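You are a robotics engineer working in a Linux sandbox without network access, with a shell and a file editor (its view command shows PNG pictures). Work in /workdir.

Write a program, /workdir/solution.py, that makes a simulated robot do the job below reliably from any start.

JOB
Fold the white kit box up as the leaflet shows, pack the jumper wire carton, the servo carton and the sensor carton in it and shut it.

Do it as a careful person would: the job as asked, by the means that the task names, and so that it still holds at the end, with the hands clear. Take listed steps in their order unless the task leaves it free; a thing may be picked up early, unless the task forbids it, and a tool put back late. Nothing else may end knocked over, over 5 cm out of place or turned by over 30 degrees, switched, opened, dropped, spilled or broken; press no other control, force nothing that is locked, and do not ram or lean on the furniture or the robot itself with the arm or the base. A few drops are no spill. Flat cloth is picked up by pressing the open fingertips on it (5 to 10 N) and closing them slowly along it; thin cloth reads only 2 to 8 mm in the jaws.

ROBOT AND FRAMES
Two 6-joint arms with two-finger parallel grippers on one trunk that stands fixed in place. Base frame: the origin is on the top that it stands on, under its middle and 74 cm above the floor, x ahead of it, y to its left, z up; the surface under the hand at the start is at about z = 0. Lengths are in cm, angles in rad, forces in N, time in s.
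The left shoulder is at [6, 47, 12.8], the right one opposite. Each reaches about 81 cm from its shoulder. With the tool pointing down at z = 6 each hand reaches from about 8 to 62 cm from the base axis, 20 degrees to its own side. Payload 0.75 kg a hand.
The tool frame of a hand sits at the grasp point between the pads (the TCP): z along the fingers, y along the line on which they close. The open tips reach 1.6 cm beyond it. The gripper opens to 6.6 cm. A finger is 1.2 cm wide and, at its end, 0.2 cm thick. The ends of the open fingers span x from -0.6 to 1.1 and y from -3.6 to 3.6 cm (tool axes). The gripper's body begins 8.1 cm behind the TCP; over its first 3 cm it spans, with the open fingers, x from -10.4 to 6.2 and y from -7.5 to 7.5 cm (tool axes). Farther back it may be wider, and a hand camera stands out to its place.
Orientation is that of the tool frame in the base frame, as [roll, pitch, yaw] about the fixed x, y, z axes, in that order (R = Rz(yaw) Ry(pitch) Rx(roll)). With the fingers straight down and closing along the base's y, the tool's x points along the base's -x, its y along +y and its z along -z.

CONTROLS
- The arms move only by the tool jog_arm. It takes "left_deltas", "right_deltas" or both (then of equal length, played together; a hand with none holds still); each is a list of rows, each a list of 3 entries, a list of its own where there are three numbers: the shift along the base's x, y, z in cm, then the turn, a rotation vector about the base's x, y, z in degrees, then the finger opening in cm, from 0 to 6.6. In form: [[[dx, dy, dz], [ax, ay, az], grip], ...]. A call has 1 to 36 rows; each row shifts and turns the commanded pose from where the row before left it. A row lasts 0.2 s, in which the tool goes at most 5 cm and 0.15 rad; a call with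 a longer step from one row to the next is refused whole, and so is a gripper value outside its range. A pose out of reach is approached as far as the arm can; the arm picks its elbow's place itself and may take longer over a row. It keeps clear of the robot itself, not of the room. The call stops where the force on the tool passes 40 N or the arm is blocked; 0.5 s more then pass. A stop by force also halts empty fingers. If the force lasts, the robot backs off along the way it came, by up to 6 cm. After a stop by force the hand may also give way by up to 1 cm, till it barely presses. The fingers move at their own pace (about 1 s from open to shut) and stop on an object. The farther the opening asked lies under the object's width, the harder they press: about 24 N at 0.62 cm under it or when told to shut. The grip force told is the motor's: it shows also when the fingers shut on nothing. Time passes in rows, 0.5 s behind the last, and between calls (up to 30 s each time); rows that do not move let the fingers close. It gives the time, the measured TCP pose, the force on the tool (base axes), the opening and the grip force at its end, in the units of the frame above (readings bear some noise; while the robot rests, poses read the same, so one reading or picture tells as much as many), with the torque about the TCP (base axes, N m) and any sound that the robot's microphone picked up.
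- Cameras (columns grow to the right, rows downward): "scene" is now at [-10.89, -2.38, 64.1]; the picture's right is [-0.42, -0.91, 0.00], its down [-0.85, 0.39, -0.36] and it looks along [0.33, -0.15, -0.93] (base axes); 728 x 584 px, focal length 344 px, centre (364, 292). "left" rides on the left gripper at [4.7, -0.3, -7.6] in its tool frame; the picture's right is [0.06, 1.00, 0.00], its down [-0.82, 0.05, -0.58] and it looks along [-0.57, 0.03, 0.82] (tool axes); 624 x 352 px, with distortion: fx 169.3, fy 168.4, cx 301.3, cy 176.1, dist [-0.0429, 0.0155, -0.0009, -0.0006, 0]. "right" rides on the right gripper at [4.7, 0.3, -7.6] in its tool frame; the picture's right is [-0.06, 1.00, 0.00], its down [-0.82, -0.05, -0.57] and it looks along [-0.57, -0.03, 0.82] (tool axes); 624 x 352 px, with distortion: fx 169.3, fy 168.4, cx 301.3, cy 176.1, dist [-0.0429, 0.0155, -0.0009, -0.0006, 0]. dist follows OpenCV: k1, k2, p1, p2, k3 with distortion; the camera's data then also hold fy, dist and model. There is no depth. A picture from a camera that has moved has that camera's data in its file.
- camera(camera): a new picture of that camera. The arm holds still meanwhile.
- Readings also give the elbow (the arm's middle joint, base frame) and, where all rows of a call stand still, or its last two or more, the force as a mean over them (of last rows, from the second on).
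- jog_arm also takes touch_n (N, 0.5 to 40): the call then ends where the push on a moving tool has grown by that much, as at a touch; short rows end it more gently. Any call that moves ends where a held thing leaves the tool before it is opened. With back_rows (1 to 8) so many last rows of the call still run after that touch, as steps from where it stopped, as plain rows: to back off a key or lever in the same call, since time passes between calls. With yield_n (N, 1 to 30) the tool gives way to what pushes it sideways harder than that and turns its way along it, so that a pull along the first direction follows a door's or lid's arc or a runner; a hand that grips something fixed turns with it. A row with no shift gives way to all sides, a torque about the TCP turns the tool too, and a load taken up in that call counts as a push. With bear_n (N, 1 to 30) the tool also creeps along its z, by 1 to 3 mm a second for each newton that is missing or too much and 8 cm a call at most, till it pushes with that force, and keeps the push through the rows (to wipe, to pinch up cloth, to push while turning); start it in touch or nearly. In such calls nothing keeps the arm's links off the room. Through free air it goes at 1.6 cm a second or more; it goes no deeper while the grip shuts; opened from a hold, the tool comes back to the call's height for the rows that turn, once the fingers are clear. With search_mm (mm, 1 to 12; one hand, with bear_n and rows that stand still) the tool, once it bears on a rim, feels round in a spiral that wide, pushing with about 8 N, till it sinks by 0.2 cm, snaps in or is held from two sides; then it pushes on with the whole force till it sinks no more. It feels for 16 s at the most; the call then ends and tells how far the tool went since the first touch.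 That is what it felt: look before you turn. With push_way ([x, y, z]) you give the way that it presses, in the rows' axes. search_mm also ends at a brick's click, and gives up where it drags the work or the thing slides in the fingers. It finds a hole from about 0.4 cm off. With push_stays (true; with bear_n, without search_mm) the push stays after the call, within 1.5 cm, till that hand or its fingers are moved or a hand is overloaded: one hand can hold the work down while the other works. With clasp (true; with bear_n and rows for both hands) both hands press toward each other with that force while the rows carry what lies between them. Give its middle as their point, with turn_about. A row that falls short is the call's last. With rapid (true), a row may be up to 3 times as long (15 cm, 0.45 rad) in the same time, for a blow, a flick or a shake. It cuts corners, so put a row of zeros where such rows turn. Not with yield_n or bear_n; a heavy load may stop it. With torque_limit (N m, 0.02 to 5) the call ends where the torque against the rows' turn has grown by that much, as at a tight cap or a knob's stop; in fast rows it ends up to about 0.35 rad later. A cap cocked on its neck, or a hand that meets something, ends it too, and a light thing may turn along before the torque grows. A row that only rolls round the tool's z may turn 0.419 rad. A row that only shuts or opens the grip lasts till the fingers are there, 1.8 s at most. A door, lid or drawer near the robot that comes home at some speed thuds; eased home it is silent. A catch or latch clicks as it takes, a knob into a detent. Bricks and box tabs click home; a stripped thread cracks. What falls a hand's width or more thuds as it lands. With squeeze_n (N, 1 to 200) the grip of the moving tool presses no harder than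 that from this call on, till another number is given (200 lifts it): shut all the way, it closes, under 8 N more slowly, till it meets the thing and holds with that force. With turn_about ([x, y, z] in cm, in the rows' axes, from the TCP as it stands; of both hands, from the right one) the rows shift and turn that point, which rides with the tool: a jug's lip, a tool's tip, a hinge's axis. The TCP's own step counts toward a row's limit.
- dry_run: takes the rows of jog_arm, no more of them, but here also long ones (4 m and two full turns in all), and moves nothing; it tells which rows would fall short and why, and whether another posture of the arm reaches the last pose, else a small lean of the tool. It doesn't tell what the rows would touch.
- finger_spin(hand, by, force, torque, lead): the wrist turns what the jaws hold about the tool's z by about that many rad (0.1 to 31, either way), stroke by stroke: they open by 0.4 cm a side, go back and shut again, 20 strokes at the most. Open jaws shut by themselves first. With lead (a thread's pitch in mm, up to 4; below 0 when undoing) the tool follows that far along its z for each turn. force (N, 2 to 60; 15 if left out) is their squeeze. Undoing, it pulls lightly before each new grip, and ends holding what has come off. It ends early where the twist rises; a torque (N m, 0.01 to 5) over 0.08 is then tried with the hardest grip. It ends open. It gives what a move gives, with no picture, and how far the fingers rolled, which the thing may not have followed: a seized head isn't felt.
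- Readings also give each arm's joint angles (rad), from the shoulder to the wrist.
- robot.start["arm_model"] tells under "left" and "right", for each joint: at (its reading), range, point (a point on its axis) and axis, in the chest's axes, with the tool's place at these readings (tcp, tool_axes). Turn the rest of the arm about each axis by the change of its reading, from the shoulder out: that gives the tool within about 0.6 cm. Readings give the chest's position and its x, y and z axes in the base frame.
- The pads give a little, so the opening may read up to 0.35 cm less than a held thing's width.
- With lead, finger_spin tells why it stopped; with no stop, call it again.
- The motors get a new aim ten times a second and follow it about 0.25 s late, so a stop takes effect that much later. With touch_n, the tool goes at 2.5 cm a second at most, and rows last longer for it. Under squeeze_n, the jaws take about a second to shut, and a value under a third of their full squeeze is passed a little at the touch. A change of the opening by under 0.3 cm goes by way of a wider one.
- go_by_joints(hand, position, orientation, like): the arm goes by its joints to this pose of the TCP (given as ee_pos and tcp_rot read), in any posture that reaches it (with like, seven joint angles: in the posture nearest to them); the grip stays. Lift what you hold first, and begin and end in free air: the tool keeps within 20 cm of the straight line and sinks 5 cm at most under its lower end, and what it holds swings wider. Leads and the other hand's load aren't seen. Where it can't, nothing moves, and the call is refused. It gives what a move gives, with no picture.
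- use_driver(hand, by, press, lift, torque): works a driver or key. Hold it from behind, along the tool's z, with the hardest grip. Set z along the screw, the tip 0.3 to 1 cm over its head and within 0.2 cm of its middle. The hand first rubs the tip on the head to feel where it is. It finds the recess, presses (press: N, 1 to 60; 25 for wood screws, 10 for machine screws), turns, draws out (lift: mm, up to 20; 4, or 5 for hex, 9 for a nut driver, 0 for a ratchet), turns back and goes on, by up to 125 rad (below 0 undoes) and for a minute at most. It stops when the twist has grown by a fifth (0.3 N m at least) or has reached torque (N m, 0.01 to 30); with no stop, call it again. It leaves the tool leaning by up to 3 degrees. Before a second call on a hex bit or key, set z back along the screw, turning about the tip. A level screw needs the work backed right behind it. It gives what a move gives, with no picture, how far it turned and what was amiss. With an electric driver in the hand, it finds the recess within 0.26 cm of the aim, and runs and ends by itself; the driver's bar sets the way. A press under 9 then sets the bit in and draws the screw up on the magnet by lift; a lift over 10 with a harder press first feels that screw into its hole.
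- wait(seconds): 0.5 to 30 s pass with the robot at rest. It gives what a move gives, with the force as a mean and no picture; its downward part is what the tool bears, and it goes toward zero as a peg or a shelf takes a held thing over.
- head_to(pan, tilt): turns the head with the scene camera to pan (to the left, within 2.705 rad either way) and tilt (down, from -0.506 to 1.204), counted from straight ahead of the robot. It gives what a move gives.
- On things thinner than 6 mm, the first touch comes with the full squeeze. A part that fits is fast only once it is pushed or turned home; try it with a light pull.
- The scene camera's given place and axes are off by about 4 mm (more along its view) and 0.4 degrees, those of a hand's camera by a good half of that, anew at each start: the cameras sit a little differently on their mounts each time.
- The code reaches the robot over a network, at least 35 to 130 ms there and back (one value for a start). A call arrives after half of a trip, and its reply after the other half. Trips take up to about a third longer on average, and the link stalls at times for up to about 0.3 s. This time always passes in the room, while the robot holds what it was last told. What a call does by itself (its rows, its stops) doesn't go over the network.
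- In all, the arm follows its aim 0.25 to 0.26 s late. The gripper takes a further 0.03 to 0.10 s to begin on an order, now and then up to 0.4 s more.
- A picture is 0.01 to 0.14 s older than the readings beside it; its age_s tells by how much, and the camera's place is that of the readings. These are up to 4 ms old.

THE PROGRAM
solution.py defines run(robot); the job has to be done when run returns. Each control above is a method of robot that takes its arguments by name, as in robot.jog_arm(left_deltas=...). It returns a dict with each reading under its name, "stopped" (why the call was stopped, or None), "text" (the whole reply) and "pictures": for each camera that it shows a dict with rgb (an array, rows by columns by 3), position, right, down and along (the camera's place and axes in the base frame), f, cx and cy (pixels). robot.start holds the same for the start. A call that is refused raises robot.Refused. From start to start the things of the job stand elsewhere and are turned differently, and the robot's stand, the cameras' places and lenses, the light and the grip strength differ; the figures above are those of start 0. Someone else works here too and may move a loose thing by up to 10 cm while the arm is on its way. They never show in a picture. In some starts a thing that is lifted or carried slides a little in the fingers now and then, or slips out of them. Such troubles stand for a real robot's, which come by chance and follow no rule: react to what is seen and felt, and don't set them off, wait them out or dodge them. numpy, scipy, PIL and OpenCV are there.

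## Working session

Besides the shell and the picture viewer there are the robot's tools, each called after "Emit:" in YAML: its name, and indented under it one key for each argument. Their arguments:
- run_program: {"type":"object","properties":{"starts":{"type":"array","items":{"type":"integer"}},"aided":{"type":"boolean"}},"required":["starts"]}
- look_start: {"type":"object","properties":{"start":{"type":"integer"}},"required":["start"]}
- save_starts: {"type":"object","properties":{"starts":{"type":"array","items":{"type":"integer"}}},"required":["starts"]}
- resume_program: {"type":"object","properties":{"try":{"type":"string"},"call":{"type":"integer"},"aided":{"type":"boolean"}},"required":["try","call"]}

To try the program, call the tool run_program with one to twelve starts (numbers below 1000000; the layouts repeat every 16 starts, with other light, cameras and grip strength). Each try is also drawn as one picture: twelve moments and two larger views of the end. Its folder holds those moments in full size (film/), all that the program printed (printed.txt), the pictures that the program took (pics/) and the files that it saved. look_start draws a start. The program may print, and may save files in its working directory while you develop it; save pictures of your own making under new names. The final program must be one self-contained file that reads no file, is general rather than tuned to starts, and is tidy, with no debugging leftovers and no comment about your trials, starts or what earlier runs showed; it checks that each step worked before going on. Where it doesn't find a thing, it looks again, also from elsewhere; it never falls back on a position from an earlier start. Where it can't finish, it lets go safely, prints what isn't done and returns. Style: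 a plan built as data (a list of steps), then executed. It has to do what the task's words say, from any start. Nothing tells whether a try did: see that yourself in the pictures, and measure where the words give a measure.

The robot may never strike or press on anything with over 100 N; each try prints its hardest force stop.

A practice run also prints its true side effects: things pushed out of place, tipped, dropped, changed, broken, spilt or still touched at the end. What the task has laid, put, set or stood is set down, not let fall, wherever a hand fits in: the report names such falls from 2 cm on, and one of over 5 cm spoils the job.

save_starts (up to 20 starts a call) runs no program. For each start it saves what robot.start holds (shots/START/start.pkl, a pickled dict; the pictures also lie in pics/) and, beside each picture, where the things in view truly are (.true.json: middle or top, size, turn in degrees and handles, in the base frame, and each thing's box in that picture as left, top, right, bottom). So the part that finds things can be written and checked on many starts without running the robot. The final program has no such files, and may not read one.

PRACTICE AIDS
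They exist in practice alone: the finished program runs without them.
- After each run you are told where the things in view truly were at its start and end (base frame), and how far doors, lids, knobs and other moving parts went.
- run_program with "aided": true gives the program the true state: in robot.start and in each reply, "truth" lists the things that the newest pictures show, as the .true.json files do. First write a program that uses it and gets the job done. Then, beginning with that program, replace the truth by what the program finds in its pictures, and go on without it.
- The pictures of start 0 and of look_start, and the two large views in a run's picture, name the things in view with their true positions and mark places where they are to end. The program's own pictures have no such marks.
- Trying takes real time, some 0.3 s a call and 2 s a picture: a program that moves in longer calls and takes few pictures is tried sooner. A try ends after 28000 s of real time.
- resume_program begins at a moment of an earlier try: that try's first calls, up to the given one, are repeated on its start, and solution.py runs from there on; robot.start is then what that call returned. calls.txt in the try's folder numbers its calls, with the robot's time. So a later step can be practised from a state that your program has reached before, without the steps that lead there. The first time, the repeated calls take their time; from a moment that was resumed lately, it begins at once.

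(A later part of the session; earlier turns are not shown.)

```bash
cd /workdir; for s in 4 1; do awk '/== the lid/{p=1} p' runs/069_start$s/out.txt | grep -v "find\|leads" | cut -c1-165 | sed 's/  */ /g'| head -30; done
```

```text
== the lid worth=2.5 yaw=180 worth=2.5 yaw=180
 look#623 l 110/187 bad=0.08 d=[-0.2 0. 0.1] err(0.27,-0.13,-0.1) P-3
#624 1440s held (21.8,5.9,179.0,t0) I=92 T=87 |l [ 0.1 -7.49 5.79] F=[ 1 -1 16] g=5.05
 look#626 r 74/250 bad=0.03 d=[ 0. 0.3 -0.4] err(0.17,0.13,-0.5) I+3
#627 1446s pinched (21.8,5.9,179.0,t0) P=66 |r [ 0. 31.34 2.19] F=[ 1 3 10] g=0.21
#629 1457s back (21.8,5.9,179.0,t0) I=90 T=89 L=12 P=64 |l [ 0.05 -7.25 5.76] F=[ 0 -1 15] g=5.06 |r [ 0.06 20.11 19.36] F=[-3 12 -4] g=0.20
 look#632 r 74/116 bad=0.11 d=[-0. -0. -0.3] err(0.15,0.09,-0.8) I+5 T-5 B+15
#634 1484s pushed (21.8,5.9,179.0,t0) I=88 T=92 B=90 L=60 P=67 |l [ 0.03 -7.31 5.73] F=[ 0 -1 14] g=5.06 |r [0.13 0.93 9.94] F=[-6 15 0] g=0.00
 look#637 l 52/204 bad=0.00 d=[-0. 0.2 0.6] err(0.13,-0.10,-0.2) I+8 T-7
#638 1493s cupped (21.8,6.3,179.0,t0) P=70 |l [ 0.09 -5.49 11.44] F=[ 6 12 2] g=4.76
#640 1498s (65, 80) (21.8,6.7,179.0,t0) P=92 |l [ 0.13 -5.38 11.01] F=[ 5 10 2] g=4.37 |r [0.09 8.99 3.81] F=[-4 7 0] g=0.00
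#641 1500s (67, 100) (21.8,6.7,179.0,t0) L=65 P=107 |l [ 0.25 -5.28 10.38] F=[5 9 1] g=3.89 |r [0.11 8.97 3.83] F=[-3 5 0] g=0.00
#642 1501s (69, 116) (21.9,6.7,179.0,t0) P=121 |l [ 0.29 -5.07 9.76] F=[7 7 1] g=3.33 |r [0.13 8.96 3.83] F=[-2 6 0] g=0.00
#643 1503s (74, 116) (21.9,6.8,179.0,t0) L=72 P=126 |l [ 0.26 -5.39 8.42] F=[1 0 3] g=3.06 |r [0.14 8.95 3.84] F=[-2 4 0] g=0.00
#644 1504s (76, -42) (21.9,6.8,179.0,t0) P=119 |l [ 0.21 -5.54 8.09] F=[ 3 -2 5] g=3.40
#645 1506s (78, -25) (21.7,6.8,179.0,t0) L=75 P=111 |l [ 0.11 -5.85 8.06] F=[-4 -9 -1] g=3.47
#646 1507s (80, -8) (21.8,6.8,179.0,t0) L=77 P=98 |l [ 0.16 -6.19 7.98] F=[ -4 -12 -1] g=3.44
 ! 1508.5 ['stopped in row 4 (left hand): the held thing left the tool; the commanded pose is now the measured one']
#648 1509s (85, 5) (21.8,7.1,179.0,t0) B=87 L=82 P=93 |l [ 0.06 -6.35 8.01] F=[ -5 -10 -1] g=3.35
#649 1511s (90, 8) (21.8,7.1,179.0,t0) L=87 P=91 |l [ 0.04 -6.44 6.87] F=[ -3 -12 -1] g=3.33
 look#660 s 202/427 bad=0.00 d=[ 2.8 0.6 -0.4] err(2.90,-0.32,-0.6) I+8 T-7 L+3
#660 1537s located (21.8,7.1,179.0,t0) bl=89 
The box is folded, packed and shut.
#660 1537s END (21.8,7.1,179.0,t0) 
{'x': 21.8, 'y': 7.1, 'yaw': 179.0, 'left side': 89.9, 'left front ear': 90.0, 'left back ear': 89.4, 'inner': 87.5, 'front': 89.4, 'top': 91.7, 'back': 87.2, 'left 
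== the lid worth=2.5 yaw=180 worth=2.5 yaw=180
 look#482 l 91/191 bad=0.07 d=[0. 0. 0.1] err(-0.21,0.06,0.4) 
#485 1179s held (18.3,5.0,-174.0,t2) B=-2 I=84 T=95 |l [-0.09 -7.62 5.33] F=[ 3 4 17] g=4.94
 look#487 r 91/236 bad=0.03 d=[-0.1 0.2 -0.3] err(-0.27,0.14,0.1) I+11 T-11
#488 1184s pinched (18.3,5.0,-174.0,t1) P=68 |r [ 0.08 30.95 2.29] F=[1 2 5] g=0.18
#490 1195s back (18.3,5.1,-174.0,t1) L=14 P=64 |l [-0.09 -7.49 5.32] F=[ 3 3 15] g=4.94 |r [ 0.02 19.92 19.59] F=[-4 11 -3] g=0.18
 look#493 r 78/112 bad=0.13 d=[-0. -0. -0.1] err(-0.19,-0.07,0.0) B+17 I+11 T-11
#495 1219s pushed (18.2,5.2,-174.0,t0) B=90 L=59 |l [-0.1 -7.55 5.32] F=[ 2 1 16] g=4.94 |r [0.16 1.07 9.85] F=[-5 12 1] g=0.00
 look#498 l 0/205 bad=0.07 d=[ 0. -0. -0.] err(0.12,-2.08,-1.0) L+5 I+11 T-11
#499 1227s cupped (18.1,6.1,-173.0,t0) B=87 L=68 P=76 |l [ 0.07 -5.77 11.03] F=[ 3 13 2] g=4.81
#501 1232s (65, 80) (18.2,5.6,-174.0,t0) B=85 L=72 P=77 |l [ 0.2 -5.66 10.57] F=[ 2 12 2] g=4.42 |r [0.29 9. 3.77] F=[-3 1 0] g=0.00
#502 1234s (67, 100) (18.1,5.6,-174.0,t0) P=101 |l [ 0.17 -5.38 9.97] F=[ 3 10 2] g=3.83 |r [0.36 9.05 3.78] F=[-2 3 0] g=0.00
#503 1235s (69, 116) (18.2,5.5,-174.0,t0) L=75 P=121 |l [ 0.24 -5.15 9.43] F=[3 8 2] g=3.30 |r [0.41 9.09 3.77] F=[-2 3 0] g=0.00
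#504 1236s (74, 116) (18.2,5.5,-174.0,t0) L=79 |l [ 0.25 -5.55 8.29] F=[3 6 0] g=3.28 |r [0.42 9.08 3.75] F=[-2 3 0] g=0.00
#505 1237s (76, -42) (18.2,5.5,-174.0,t0) L=77 P=111 |l [ 0.25 -5.61 7.92] F=[ 4 -2 4] g=3.67
#506 1240s (78, -25) (18.1,5.5,-174.0,t0) L=79 P=97 |l [ 0.09 -6.11 7.93] F=[ -2 -13 -2] g=3.35
#507 1241s (80, -8) (18.1,5.5,-174.0,t0) L=81 P=92 |l [ 0.15 -6.27 8.01] F=[ -1 -12 -1] g=3.46
#508 1243s (85, 5) (18.1,5.5,-174.0,t0) B=87 L=86 |l [ 0.17 -6.51 7.13] F=[ -2 -12 -1] g=3.46
#509 1244s (90, 8) (18.1,5.5,-174.0,t0) L=91 P=88 |l [ 0.15 -6.66 5.99] F=[ -1 -14 -1] g=3.42
 look#516 s 277/341 bad=0.02 d=[-0.1 0.4 0.7] err(-0.14,0.01,0.7) I+11 T-11
#516 1266s located (18.1,5.5,-174.0,t0) 
The box is folded, packed and shut.
#516 1266s END (18.1,5.5,-174.0,t0) 
{'x': 18.1, 'y': 5.5, 'yaw': -174.0, 'left back ear': 89.5, 'left wing': 94.6, 'left side': 90.0, 'left front ear': 89.6, 'back': 87.6, 'lid': 92.4, 'flap': 87.3, 'i
```

```bash
cd /workdir && wc -l src/* && cat mk && cat src/40_rig* src/45_site* src/50_hands*
```

```text
   122 src/10_geom.py
   104 src/15_box.py
   141 src/20_view.py
    34 src/22_cartons.py
   153 src/25_belief.py
    99 src/28_survey.py
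   181 src/30_room.py
   199 src/40_rig.py
    53 src/45_site.py
   161 src/50_hands.py
   142 src/55_place.py
   225 src/58_job.py
   303 src/60_steps.py
   137 src/70_pack.py
    52 src/90_main.py
    88 src/x_dev.py
  2194 total
#!/bin/bash
# ./mk [eN] = dev build ; ./mk final = clean build
cd /workdir
if [ "$1" = final ]; then cat src/[0-9][0-9]_*.py | grep -v '# DEV$' | sed 's/  # REAL$//' > solution.py
else (cat src/[0-9][0-9]_*.py | grep -v '# REAL$'; cat src/x_dev.py; [ -n "$1" ] && cat exp/$1.py) > solution.py; fi
python3 -m py_compile solution.py

# ---------------------------------------------------------------- moving the arms

TIP = vec(0.3, 0, 1.63)  # the middle between the fingertips, in the tool's axes
OPEN = 6.6
STIFFNESS = vec(165, 250, 400, 45, 120, 20) * 100  # N cm for each rad


def tip_of(pose):
    return pose.p + pose.R @ TIP


def between(a, b, share):
    """The pose so far along the way on which the fingertips go straight."""
    R = rotmat(share * rotvec(b.R @ a.R.T)) @ a.R
    return Pose(tip_of(a) + share * (tip_of(b) - tip_of(a)) - R @ TIP, R, b.grip)


def trace(start, poses, step):
    """The path through the poses as one pose for each row."""
    out = []
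    for a, b in zip([start] + poses, poses):
        angle = norm(rotvec(b.R @ a.R.T))
        n = max(1, math.ceil(max(norm(tip_of(b) - tip_of(a)) / step, angle / min(0.11, 0.1 * step)) - 0.01))
        out += [between(a, b, (k + 1) / n) for k in range(n)]
    return out


class Arm:
    """One arm's command and readings. Its soft joints trail and sag; that is learned and given in advance."""

    def __init__(self, hand, reading):
        self.hand = hand
        self.read(reading)
        self.aim = Pose(*read_pose(reading, hand), min(OPEN, max(0.0, self.gap)))
        self.way, self.push, self.known = np.zeros(6), np.zeros(3), False
        # For each joint the trail and the sag for each 40 cm of lever, then the error of the command as kept here.
        self.servo = np.r_[vec(0.2, 0.85, 0.48, 0.2, 0.27, 0.24, 0, -1, -0.3, -0.8, -0.4, 0) * DEG, np.zeros(6)]
        self.P = np.diag(np.r_[vec(0.05, 0.25, 0.1, 0.05, 0.05, 0.05, 0, 0.2, 0.15, 0.3, 0.3, 0) * DEG, np.zeros(6)] ** 2)
        self.lost(0.6, 0.5)

    def read(self, reading):
        self.q = joints(self.hand, *read_pose(reading, self.hand))
        self.gap = float(reading[self.hand + "_finger_gap"])
        self.force = np.array(reading[self.hand + "_ft_force"], float)

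    def lost(self, cm, degrees):
        """Notes that the command is known only so well."""
        self.servo[12:], self.P[12:], self.P[:, 12:] = 0, 0, 0
        self.P[12:, 12:] = np.diag(([cm] * 3 + [degrees * DEG] * 3)) ** 2

    def stopped(self):
        """After a stop the command is where the tool was; unless it leans on something, it has sagged since."""
        links = chain(self.hand, self.q)
        sag = self.servo[6:12] * levers(links, links.p)[2] / 40
        sunk = np.sign(sag) * np.maximum(np.abs(sag) - self.servo[:6] / 2, 0) * (self.push[2] > -5)
        self.aim, self.known = Pose(*chain(self.hand, self.q - sunk)[:2], self.aim.grip), False

    def command(self, q, way, push):
        """The pose to ask for, so that joints which turn this way come to rest at q and the tips push so."""
        links = chain(self.hand, q)
        torque = push @ levers(links, tip_of(links))
        lead = self.servo[:6] * way - self.servo[6:12] * levers(links, links.p)[2] / 40 + torque / STIFFNESS
        return chain(self.hand, q + lead)

    def plan(self, path, errors, push, lead):
        """The commands for a path of true poses, a row each; an empty path lets the joints rest.
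        The push and the share of the trail that is given in advance may be lists, spread over the path."""
        if not path:
            if self.push.any() or not self.way.any():
                return [self.aim]
            self.way = np.zeros(6)
            return [Pose(*self.command(self.q, self.way, self.push)[:2], self.aim.grip)]
        self.begun, at, out, pushes, leads = self.q, self.q, [], np.reshape(push, (-1, 3)), np.ravel(lead)
        for k, pose in enumerate(path):
            q = joints(self.hand, pose.p, pose.R) - errors
            self.way = np.clip(self.way + (q - at) / (0.07 * DEG), -1, 1)
            force = pushes[k * len(pushes) // len(path)]
            force = force + (self.push - force) * max(0, 1 - (k + 1) / min(3, len(path)))
            out.append(Pose(*self.command(q, self.way * leads[k * len(leads) // len(path)], force)[:2], pose.grip))
            at = q
        self.push = force
        return out

    def row(self, pose):
        """The row toward this command, cut to what one row may do."""
        shift, spin = pose.p - self.aim.p, rotvec(pose.R @ self.aim.R.T)
        share = min(1, 4.9 / max(norm(shift), 1e-9), 0.148 / max(norm(spin), 1e-9))
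        self.aim = Pose(self.aim.p + share * shift, rotmat(share * spin) @ self.aim.R, pose.grip)
        return [(share * shift).tolist(), (share * spin / DEG).tolist(), float(pose.grip)]

    def learn(self):
        """Corrects trail, sag and command by where a free move came to rest."""
        links = chain(self.hand, self.q)
        lever = levers(links, links.p)
        H = np.c_[np.diag(-self.way), np.diag(lever[2] / 40), np.linalg.inv(np.vstack([lever, links.axes.T]))]
        miss = self.q - joints(self.hand, self.aim.p, self.aim.R) - H @ self.servo
        sure = (np.abs(self.way) > 0.99) & ((self.q - self.begun) * self.way > 0.3 * DEG)
        scatter = np.diag(np.r_[np.zeros(12), [0.11] * 3, [0.2 * DEG] * 3] ** 2)
        spread = H @ (self.P + scatter) @ H.T + np.diag((0.1 * DEG + np.where(sure, 0, self.servo[:6])) ** 2)
        surprise = miss @ np.linalg.solve(spread, miss)
        self.known &= surprise < 60
        if surprise < 25:
            gain = self.P @ H.T @ np.linalg.inv(spread)
            self.servo += gain @ miss
            self.P -= gain @ H @ self.P
            self.aim = Pose(self.aim.p + self.servo[12:15], rotmat(self.servo[15:]) @ self.aim.R, self.aim.grip)
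            self.servo[12:] = 0


class Rig:
    """The robot, moved in true poses and seen through what is believed."""

    load = None  # the carton in the fingers
    clicks = 0  # how many have been heard

    def __init__(self, robot):
        self.robot = robot
        self.arms = {hand: Arm(hand, robot.start) for hand in HANDS}
        self.belief = Belief(robot.start)
        self.reply = robot.start

    @property
    def box(self):
        return self.belief.box

    def call(self, control, **arguments):
        try:
            reply = getattr(self.robot, control)(**arguments)
        except self.robot.Refused as why:
            raise Trouble(f"{control} was refused ({why})") from None
        if "left_ee_pos" in reply:
            self.reply = reply
            self.clicks += sum(line.count("click") for line in reply["text"].splitlines() if line.startswith("heard"))
            for arm in self.arms.values():
                arm.read(reply)
        return reply

    def pose(self, hand):
        arm = self.arms[hand]
        return Pose(*chain(hand, arm.q + self.belief.errors(hand))[:2], arm.aim.grip)

    def move(self, paths, step=3.0, push=None, lead=1.0, free=True, **options):
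        """Takes each hand through its poses, so many cm a row, with the tips pushing as told for that hand."""
        plans = {}
        for hand, arm in self.arms.items():
            path = trace(self.pose(hand), list(paths.get(hand, [])), step)
            if path and min(spare(joints(hand, pose.p, pose.R)) for pose in path) < -0.03:
                raise Trouble(f"the {hand} hand can't reach where it has to go")
            plans[hand] = arm.plan(path, self.belief.errors(hand), (push or {}).get(hand, np.zeros(3)), lead)
        count, first = max(map(len, plans.values())), 0
        while first < count:
            rows, last = {hand: [] for hand in HANDS}, min(count, first + 34)
            for k in range(first, first + 36):
                wanted = {hand: plan[min(k, last - 1, len(plan) - 1)] for hand, plan in plans.items()}
                if k >= last and all(norm(wanted[h].p - self.arms[h].aim.p) < 1e-3 for h in HANDS):
                    break
                for hand, arm in self.arms.items():
                    rows[hand].append(arm.row(wanted[hand]))
            moving = {hand + "_deltas": rows[hand] for hand in HANDS if hand in paths or np.any(rows[hand][0][0])}
            cut = self.jog(**moving, **options)
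            first = min(first + cut - 1, count - 1) if cut else last
        for hand in paths:
            if free and not self.arms[hand].push.any():
                self.arms[hand].learn()

    def jog(self, **arguments):
        """Plays rows. If card that springs out of the fingers cuts them short, gives the number of that row."""
        stopped = self.call("jog_arm", **arguments)["stopped"]
        if not stopped:
            return 0
        for arm in self.arms.values():
            arm.stopped()
        if "left the tool" in stopped and not self.load:
            return int(re.search(r"\d+", stopped).group())
        for arm in self.arms.values():
            arm.way, arm.push = np.zeros(6), np.zeros(3)
        raise Trouble(f"a move was stopped ({stopped})")

    def anchor(self, hand):
        """Sets the arm's command outright, in free air, so that it is known."""
        arm = self.arms[hand]
        p, R = arm.command(arm.q, np.zeros(6), np.zeros(3))[:2]
        self.call("go_by_joints", hand=hand, position=p.tolist(),
                  orientation=Rotation.from_matrix(R).as_euler("xyz").tolist())
        arm.aim, arm.way, arm.known = Pose(p, R, arm.aim.grip), np.zeros(6), True
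        arm.lost(0.04, 0.05)

    def bear(self, hand, extra):
        """Lets a hand that rests on something push by so much more."""
        arm = self.arms[hand]
        links = chain(hand, arm.q)
        q = joints(hand, arm.aim.p, arm.aim.R) + extra @ levers(links, tip_of(links)) / STIFFNESS
        arm.push = arm.push + extra
        self.jog(**{hand + "_deltas": [arm.row(Pose(*chain(hand, q)[:2], arm.aim.grip))]})

    def view(self, camera):
        picture = self.call("camera", camera=camera)["pictures"][camera]
        return self.belief.view(camera, picture, self.arms.get(camera))

# ---------------------------------------------------------------- poses at the box

class Site:
    """Axes at the box: u across it and away from the trunk, v toward the lid, z up from the table. Where the lid
    lies to the robot's right they are a mirror image, and the hands change roles."""

    def __init__(self, box):
        self.box, self.mirror = box, 1 if math.cos(box.yaw * DEG) > 0 else -1
        self.R = box.R * (self.mirror, 1, 1)
        self.front, self.back = HANDS[::-self.mirror]

    def end(self, hand):
        """Which way along v this hand's shoulder lies."""
        return 1 if hand == self.back else -1

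    def name(self, part, s=0):
        return named(part, s * self.mirror) if s else part

    def fold(self, part, s=0):
        return self.box.folds[self.name(part, s)]

    def at(self, point):
        return self.box.centre + self.R @ point

    def own(self, point):
        return (point - self.box.centre) @ self.R

    def on(self, part, s, point):
        """Where a point of the flat blank is now, in these axes."""
        return self.own(self.box.on(self.name(part, s), vec(*point) * (self.mirror, 1, 1)))

    def pose(self, point, axes, grip=0.0, finger=None):
        """The pose that has the middle of the fingertips at the point, or the tip of the finger on that side."""
        tips = point - (grip / 2 * np.sign(axes[:, 1] @ finger) * axes[:, 1] if finger is not None else 0)
        R = self.R @ axes * (1, self.mirror, 1)
        return Pose(self.at(tips) - R @ TIP, R, grip)


def slant(yaw, lean_u=0.0, lean_v=0.0):
    """A tool's axes, with its camera toward the yaw and its body leaning so far along u and v."""
    return frame(-vec(math.tan(lean_u * DEG), math.tan(lean_v * DEG), 1), turn(Z, yaw - 90) @ X)


def sole(axes):
    """How far the lowest corner of a fingertip lies under its middle."""
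    return 0.52 * abs(axes[2, 0]) + 0.2 * abs(axes[2, 1])


def swing(hinge, out, degrees, radius, under=0.0):
    """The point of a panel that has swung up from the table about the hinge; under is taken from its middle plane."""
    c, s = math.cos(degrees * DEG), math.sin(degrees * DEG)
    return hinge + out * (radius * c + under * s) + Z * (radius * s - under * c)

# ---------------------------------------------------------------- the hands at work

def other(hand):
    return HANDS[hand == HANDS[0]]


def lifted(pose, height, grip=None):
    return Pose(pose.p + height * Z, pose.R, pose.grip if grip is None else grip)


def sweep(hand, a, b):
    """Poses from a to b with the fingertips going straight and the wrist turning as its joints allow."""
    qa, qb = (joints(hand, pose.p, pose.R) for pose in (a, b))
    n = max(1, math.ceil(max(norm(tip_of(b) - tip_of(a)) / 4, np.abs(qb - qa)[3:].max() / 0.3)))
    axes = [chain(hand, qa + (qb - qa) * (k + 1) / n).R for k in range(n - 1)] + [b.R]
    return [Pose(tip - R @ TIP, R, b.grip) for tip, R in zip(np.linspace(tip_of(a), tip_of(b), n + 1)[1:], axes)]


def carried(pose, old, new):
    """The pose that stands to the new box as the given one does to the old."""
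    return Pose(new.at(old.own(pose.p)), new.R @ old.R.T @ pose.R, pose.grip)


def parked(hand, grip=OPEN):
    return Pose(vec(22, -45 * SIDE[hand], 25), slant(180), grip)


class Hands(Rig):
    """The robot's hands, kept clear of each other and of what stands on the table."""

    def __init__(self, robot):
        super().__init__(robot)
        self.room, self.cartons = Room(np.ones(GROUND.shape[:2], bool), np.zeros(GROUND.shape[:2])), {}

    @property
    def site(self):
        return Site(self.box)

    def fingertip(self, hand, way=None):
        """Where the fingertips are at the box: their middle, or the tip of the finger on that side."""
        pose, site = self.pose(hand), self.site
        across = pose.R[:, 1] * (0 if way is None else np.sign(pose.R[:, 1] @ site.R @ way))
        return site.own(tip_of(pose) + self.arms[hand].gap / 2 * across)

    def clearance(self, hand, pose, things=()):
        return min(between_hands({hand: pose, other(hand): self.pose(other(hand))}), off_things(hand, pose, things),
                   self.room.for_hand(hand, [pose])[0], 1.2 + gripper(pose).points[:, 2].min())

    def travel(self, hand, goal):
        """Takes a free hand to a pose, by the shortest of several ways that leaves it room."""
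        def room(pose):
            return min(self.clearance(hand, pose._replace(grip=grip), things) for grip in {now.grip, goal.grip})

        now, things = self.pose(hand), panel_solids(self.box) + [carton_solid(*one) for one in self.cartons.items()]
        need = min(2.0, room(now) - 0.3, room(goal) - 0.3)
        if self.clearance(hand, goal) < -0.2:
            self.rooms("goal", hand, [goal])  # DEV
            raise Trouble(f"the {hand} hand has no room where it has to go")
        ways = []
        for height, back in itertools.product((0, 9, 13, 18, 26), (0 * X, 8 * SIDE[hand] * Y, 16 * SIDE[hand] * Y, -9 * X)):
            ends = [lifted(pose, max(0, height - tip_of(pose)[2])) for pose in (now, goal)]
            middle = [pose._replace(p=pose.p - back) for pose in ends if back.any()]
            stops = [now, ends[0], *middle, ends[1], goal]
            ways.append([pose for a, b in zip(stops, stops[1:]) if norm(a.p - b.p) > 0.01 for pose in sweep(hand, a, b)] + [goal])
        best = (-99, None)
        for way in sorted(ways, key=lambda way: len(trace(now, way, 4))):
            least = 99
            for pose in trace(now, way, 2):
                least = min(least, room(pose))
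                if least <= best[0]:
                    break
            else:
                best = (least, way)
                if least >= need:
                    break
        if best[0] < min(need, 0.4):
            self.rooms("way", hand, trace(now, best[1], 2))  # DEV
            raise Trouble(f"the {hand} hand has no free way")
        self.move({hand: best[1]}, step=4)
        if not self.arms[hand].known:
            self.anchor(hand)
            self.move({hand: [goal]})

    def stroke(self, hand, *path, step=1.0, push=None, lead=1.0, **options):
        """Moves a hand that touches the work."""
        if min(self.clearance(hand, pose) for pose in path) < min(-0.2, self.clearance(hand, self.pose(hand)) - 0.2):
            self.rooms("work", hand, path)  # DEV
            raise Trouble(f"the {hand} hand has no room for its work")
        self.move({hand: path}, step, {hand: push} if push is not None else None, lead, free=False, **options)

    def assume(self, shape, doubt=4):
        for name, angle in shape.items():
            self.belief.expect(name, angle, doubt if angle else 1)

    def look(self, camera, shapes=(), view=None, slide=0.25):
        """Refines what is believed from a picture. The box may have slid, and may have taken one of the shapes."""
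        view = view or self.view(camera)
        votes = self.room.evidence(view)
        if len(shapes) > 1:
            covers = [view.cover(self.box.folded(shape)) for shape in shapes]
            scores = np.array([votes[cover].sum() for cover in covers])
            leads = (scores - scores[0]) / [np.abs(votes[cover ^ covers[0]]).sum() + 150 for cover in covers]
            self.say("   leads", leads)  # DEV
            self.assume(shapes[max(np.flatnonzero(leads > 0.25), key=lambda k: scores[k], default=0)], 5)
        vague = {name: (angle, doubt) for name, angle in self.box.folds.items() if (doubt := self.belief.doubt(name)) > 7}
        self.belief.loosen({"x": slide, "y": slide, "yaw": 3.5 * slide})
        if vague:
            self.belief.see(camera, view, self.arms.get(camera))
        for name, (angle, doubt) in reversed(vague.items()):
            offsets = np.arange(-14, 15) * doubt / 5
            scores = [votes[view.cover(self.box.folded({name: angle + off}))].sum() - abs(off) / 2 for off in offsets]
            self.belief.expect(name, angle + offsets[np.argmax(scores)], 4)
        self.sighted(self.belief.see(camera, view, self.arms.get(camera)), votes)  # DEV
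        self.belief.see(camera, view, self.arms.get(camera))  # REAL

    def hover(self, hand, pose, height):
        """Takes a hand above a pose at the box and looks; gives that pose as it then seems."""
        box = self.box
        self.travel(hand, lifted(pose, height))
        self.look(hand)
        return carried(pose, box, self.box)

    def press(self, hand, pose, brace=None, force=18):
        """Sets the fingertips down on a pose at the box and leaves them pressing, and bracing it that way."""
        self.stroke(hand, *[self.hover(hand, pose, 2.5)] * 3, push=(8 - force) * Z)
        for _ in range(2):
            missing = force - self.arms[hand].force[2]
            if abs(missing) > 2.5:
                self.bear(hand, -np.clip(missing, -10, 10) * Z)
        if brace is not None:
            self.bear(hand, 4 * self.site.R @ brace)

    def pinch(self, hand, pose):
        """Shuts the fingers on card at a pose at the box."""
        pose = self.hover(hand, pose, 4)
        self.stroke(hand, pose, *[pose._replace(grip=0)] * 5)
        self.show("pinched", hand)  # DEV
        if not self.has_card(hand):
            raise Trouble("the fingers have missed the card")

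    def has_card(self, hand):
        return 0.07 < self.arms[hand].gap < 1.5

    def strain(self):
        return max(norm(arm.force) for arm in self.arms.values())

    def lift(self, hand, height=3.0):
        self.stroke(hand, lifted(self.pose(hand), height))

    def park(self, hand):
        if norm(self.pose(hand).p - parked(hand).p) > 3:
            self.travel(hand, parked(hand, self.arms[hand].aim.grip))

    def back_off(self, hand):
        """Lets go of what the hand holds or presses on, and draws it back along its fingers."""
        pose = self.pose(hand)
        if tip_of(pose)[2] < 16 and self.arms[hand].gap > 0.07:
            pose = pose._replace(grip=min(OPEN, self.arms[hand].gap + 1.5))
        if tip_of(pose)[2] < 16:
            self.move({hand: [pose] * 3 + [pose._replace(p=pose.p - 3 * pose.R[:, 2] + 1.5 * Z)]}, 1.0, free=False)
```

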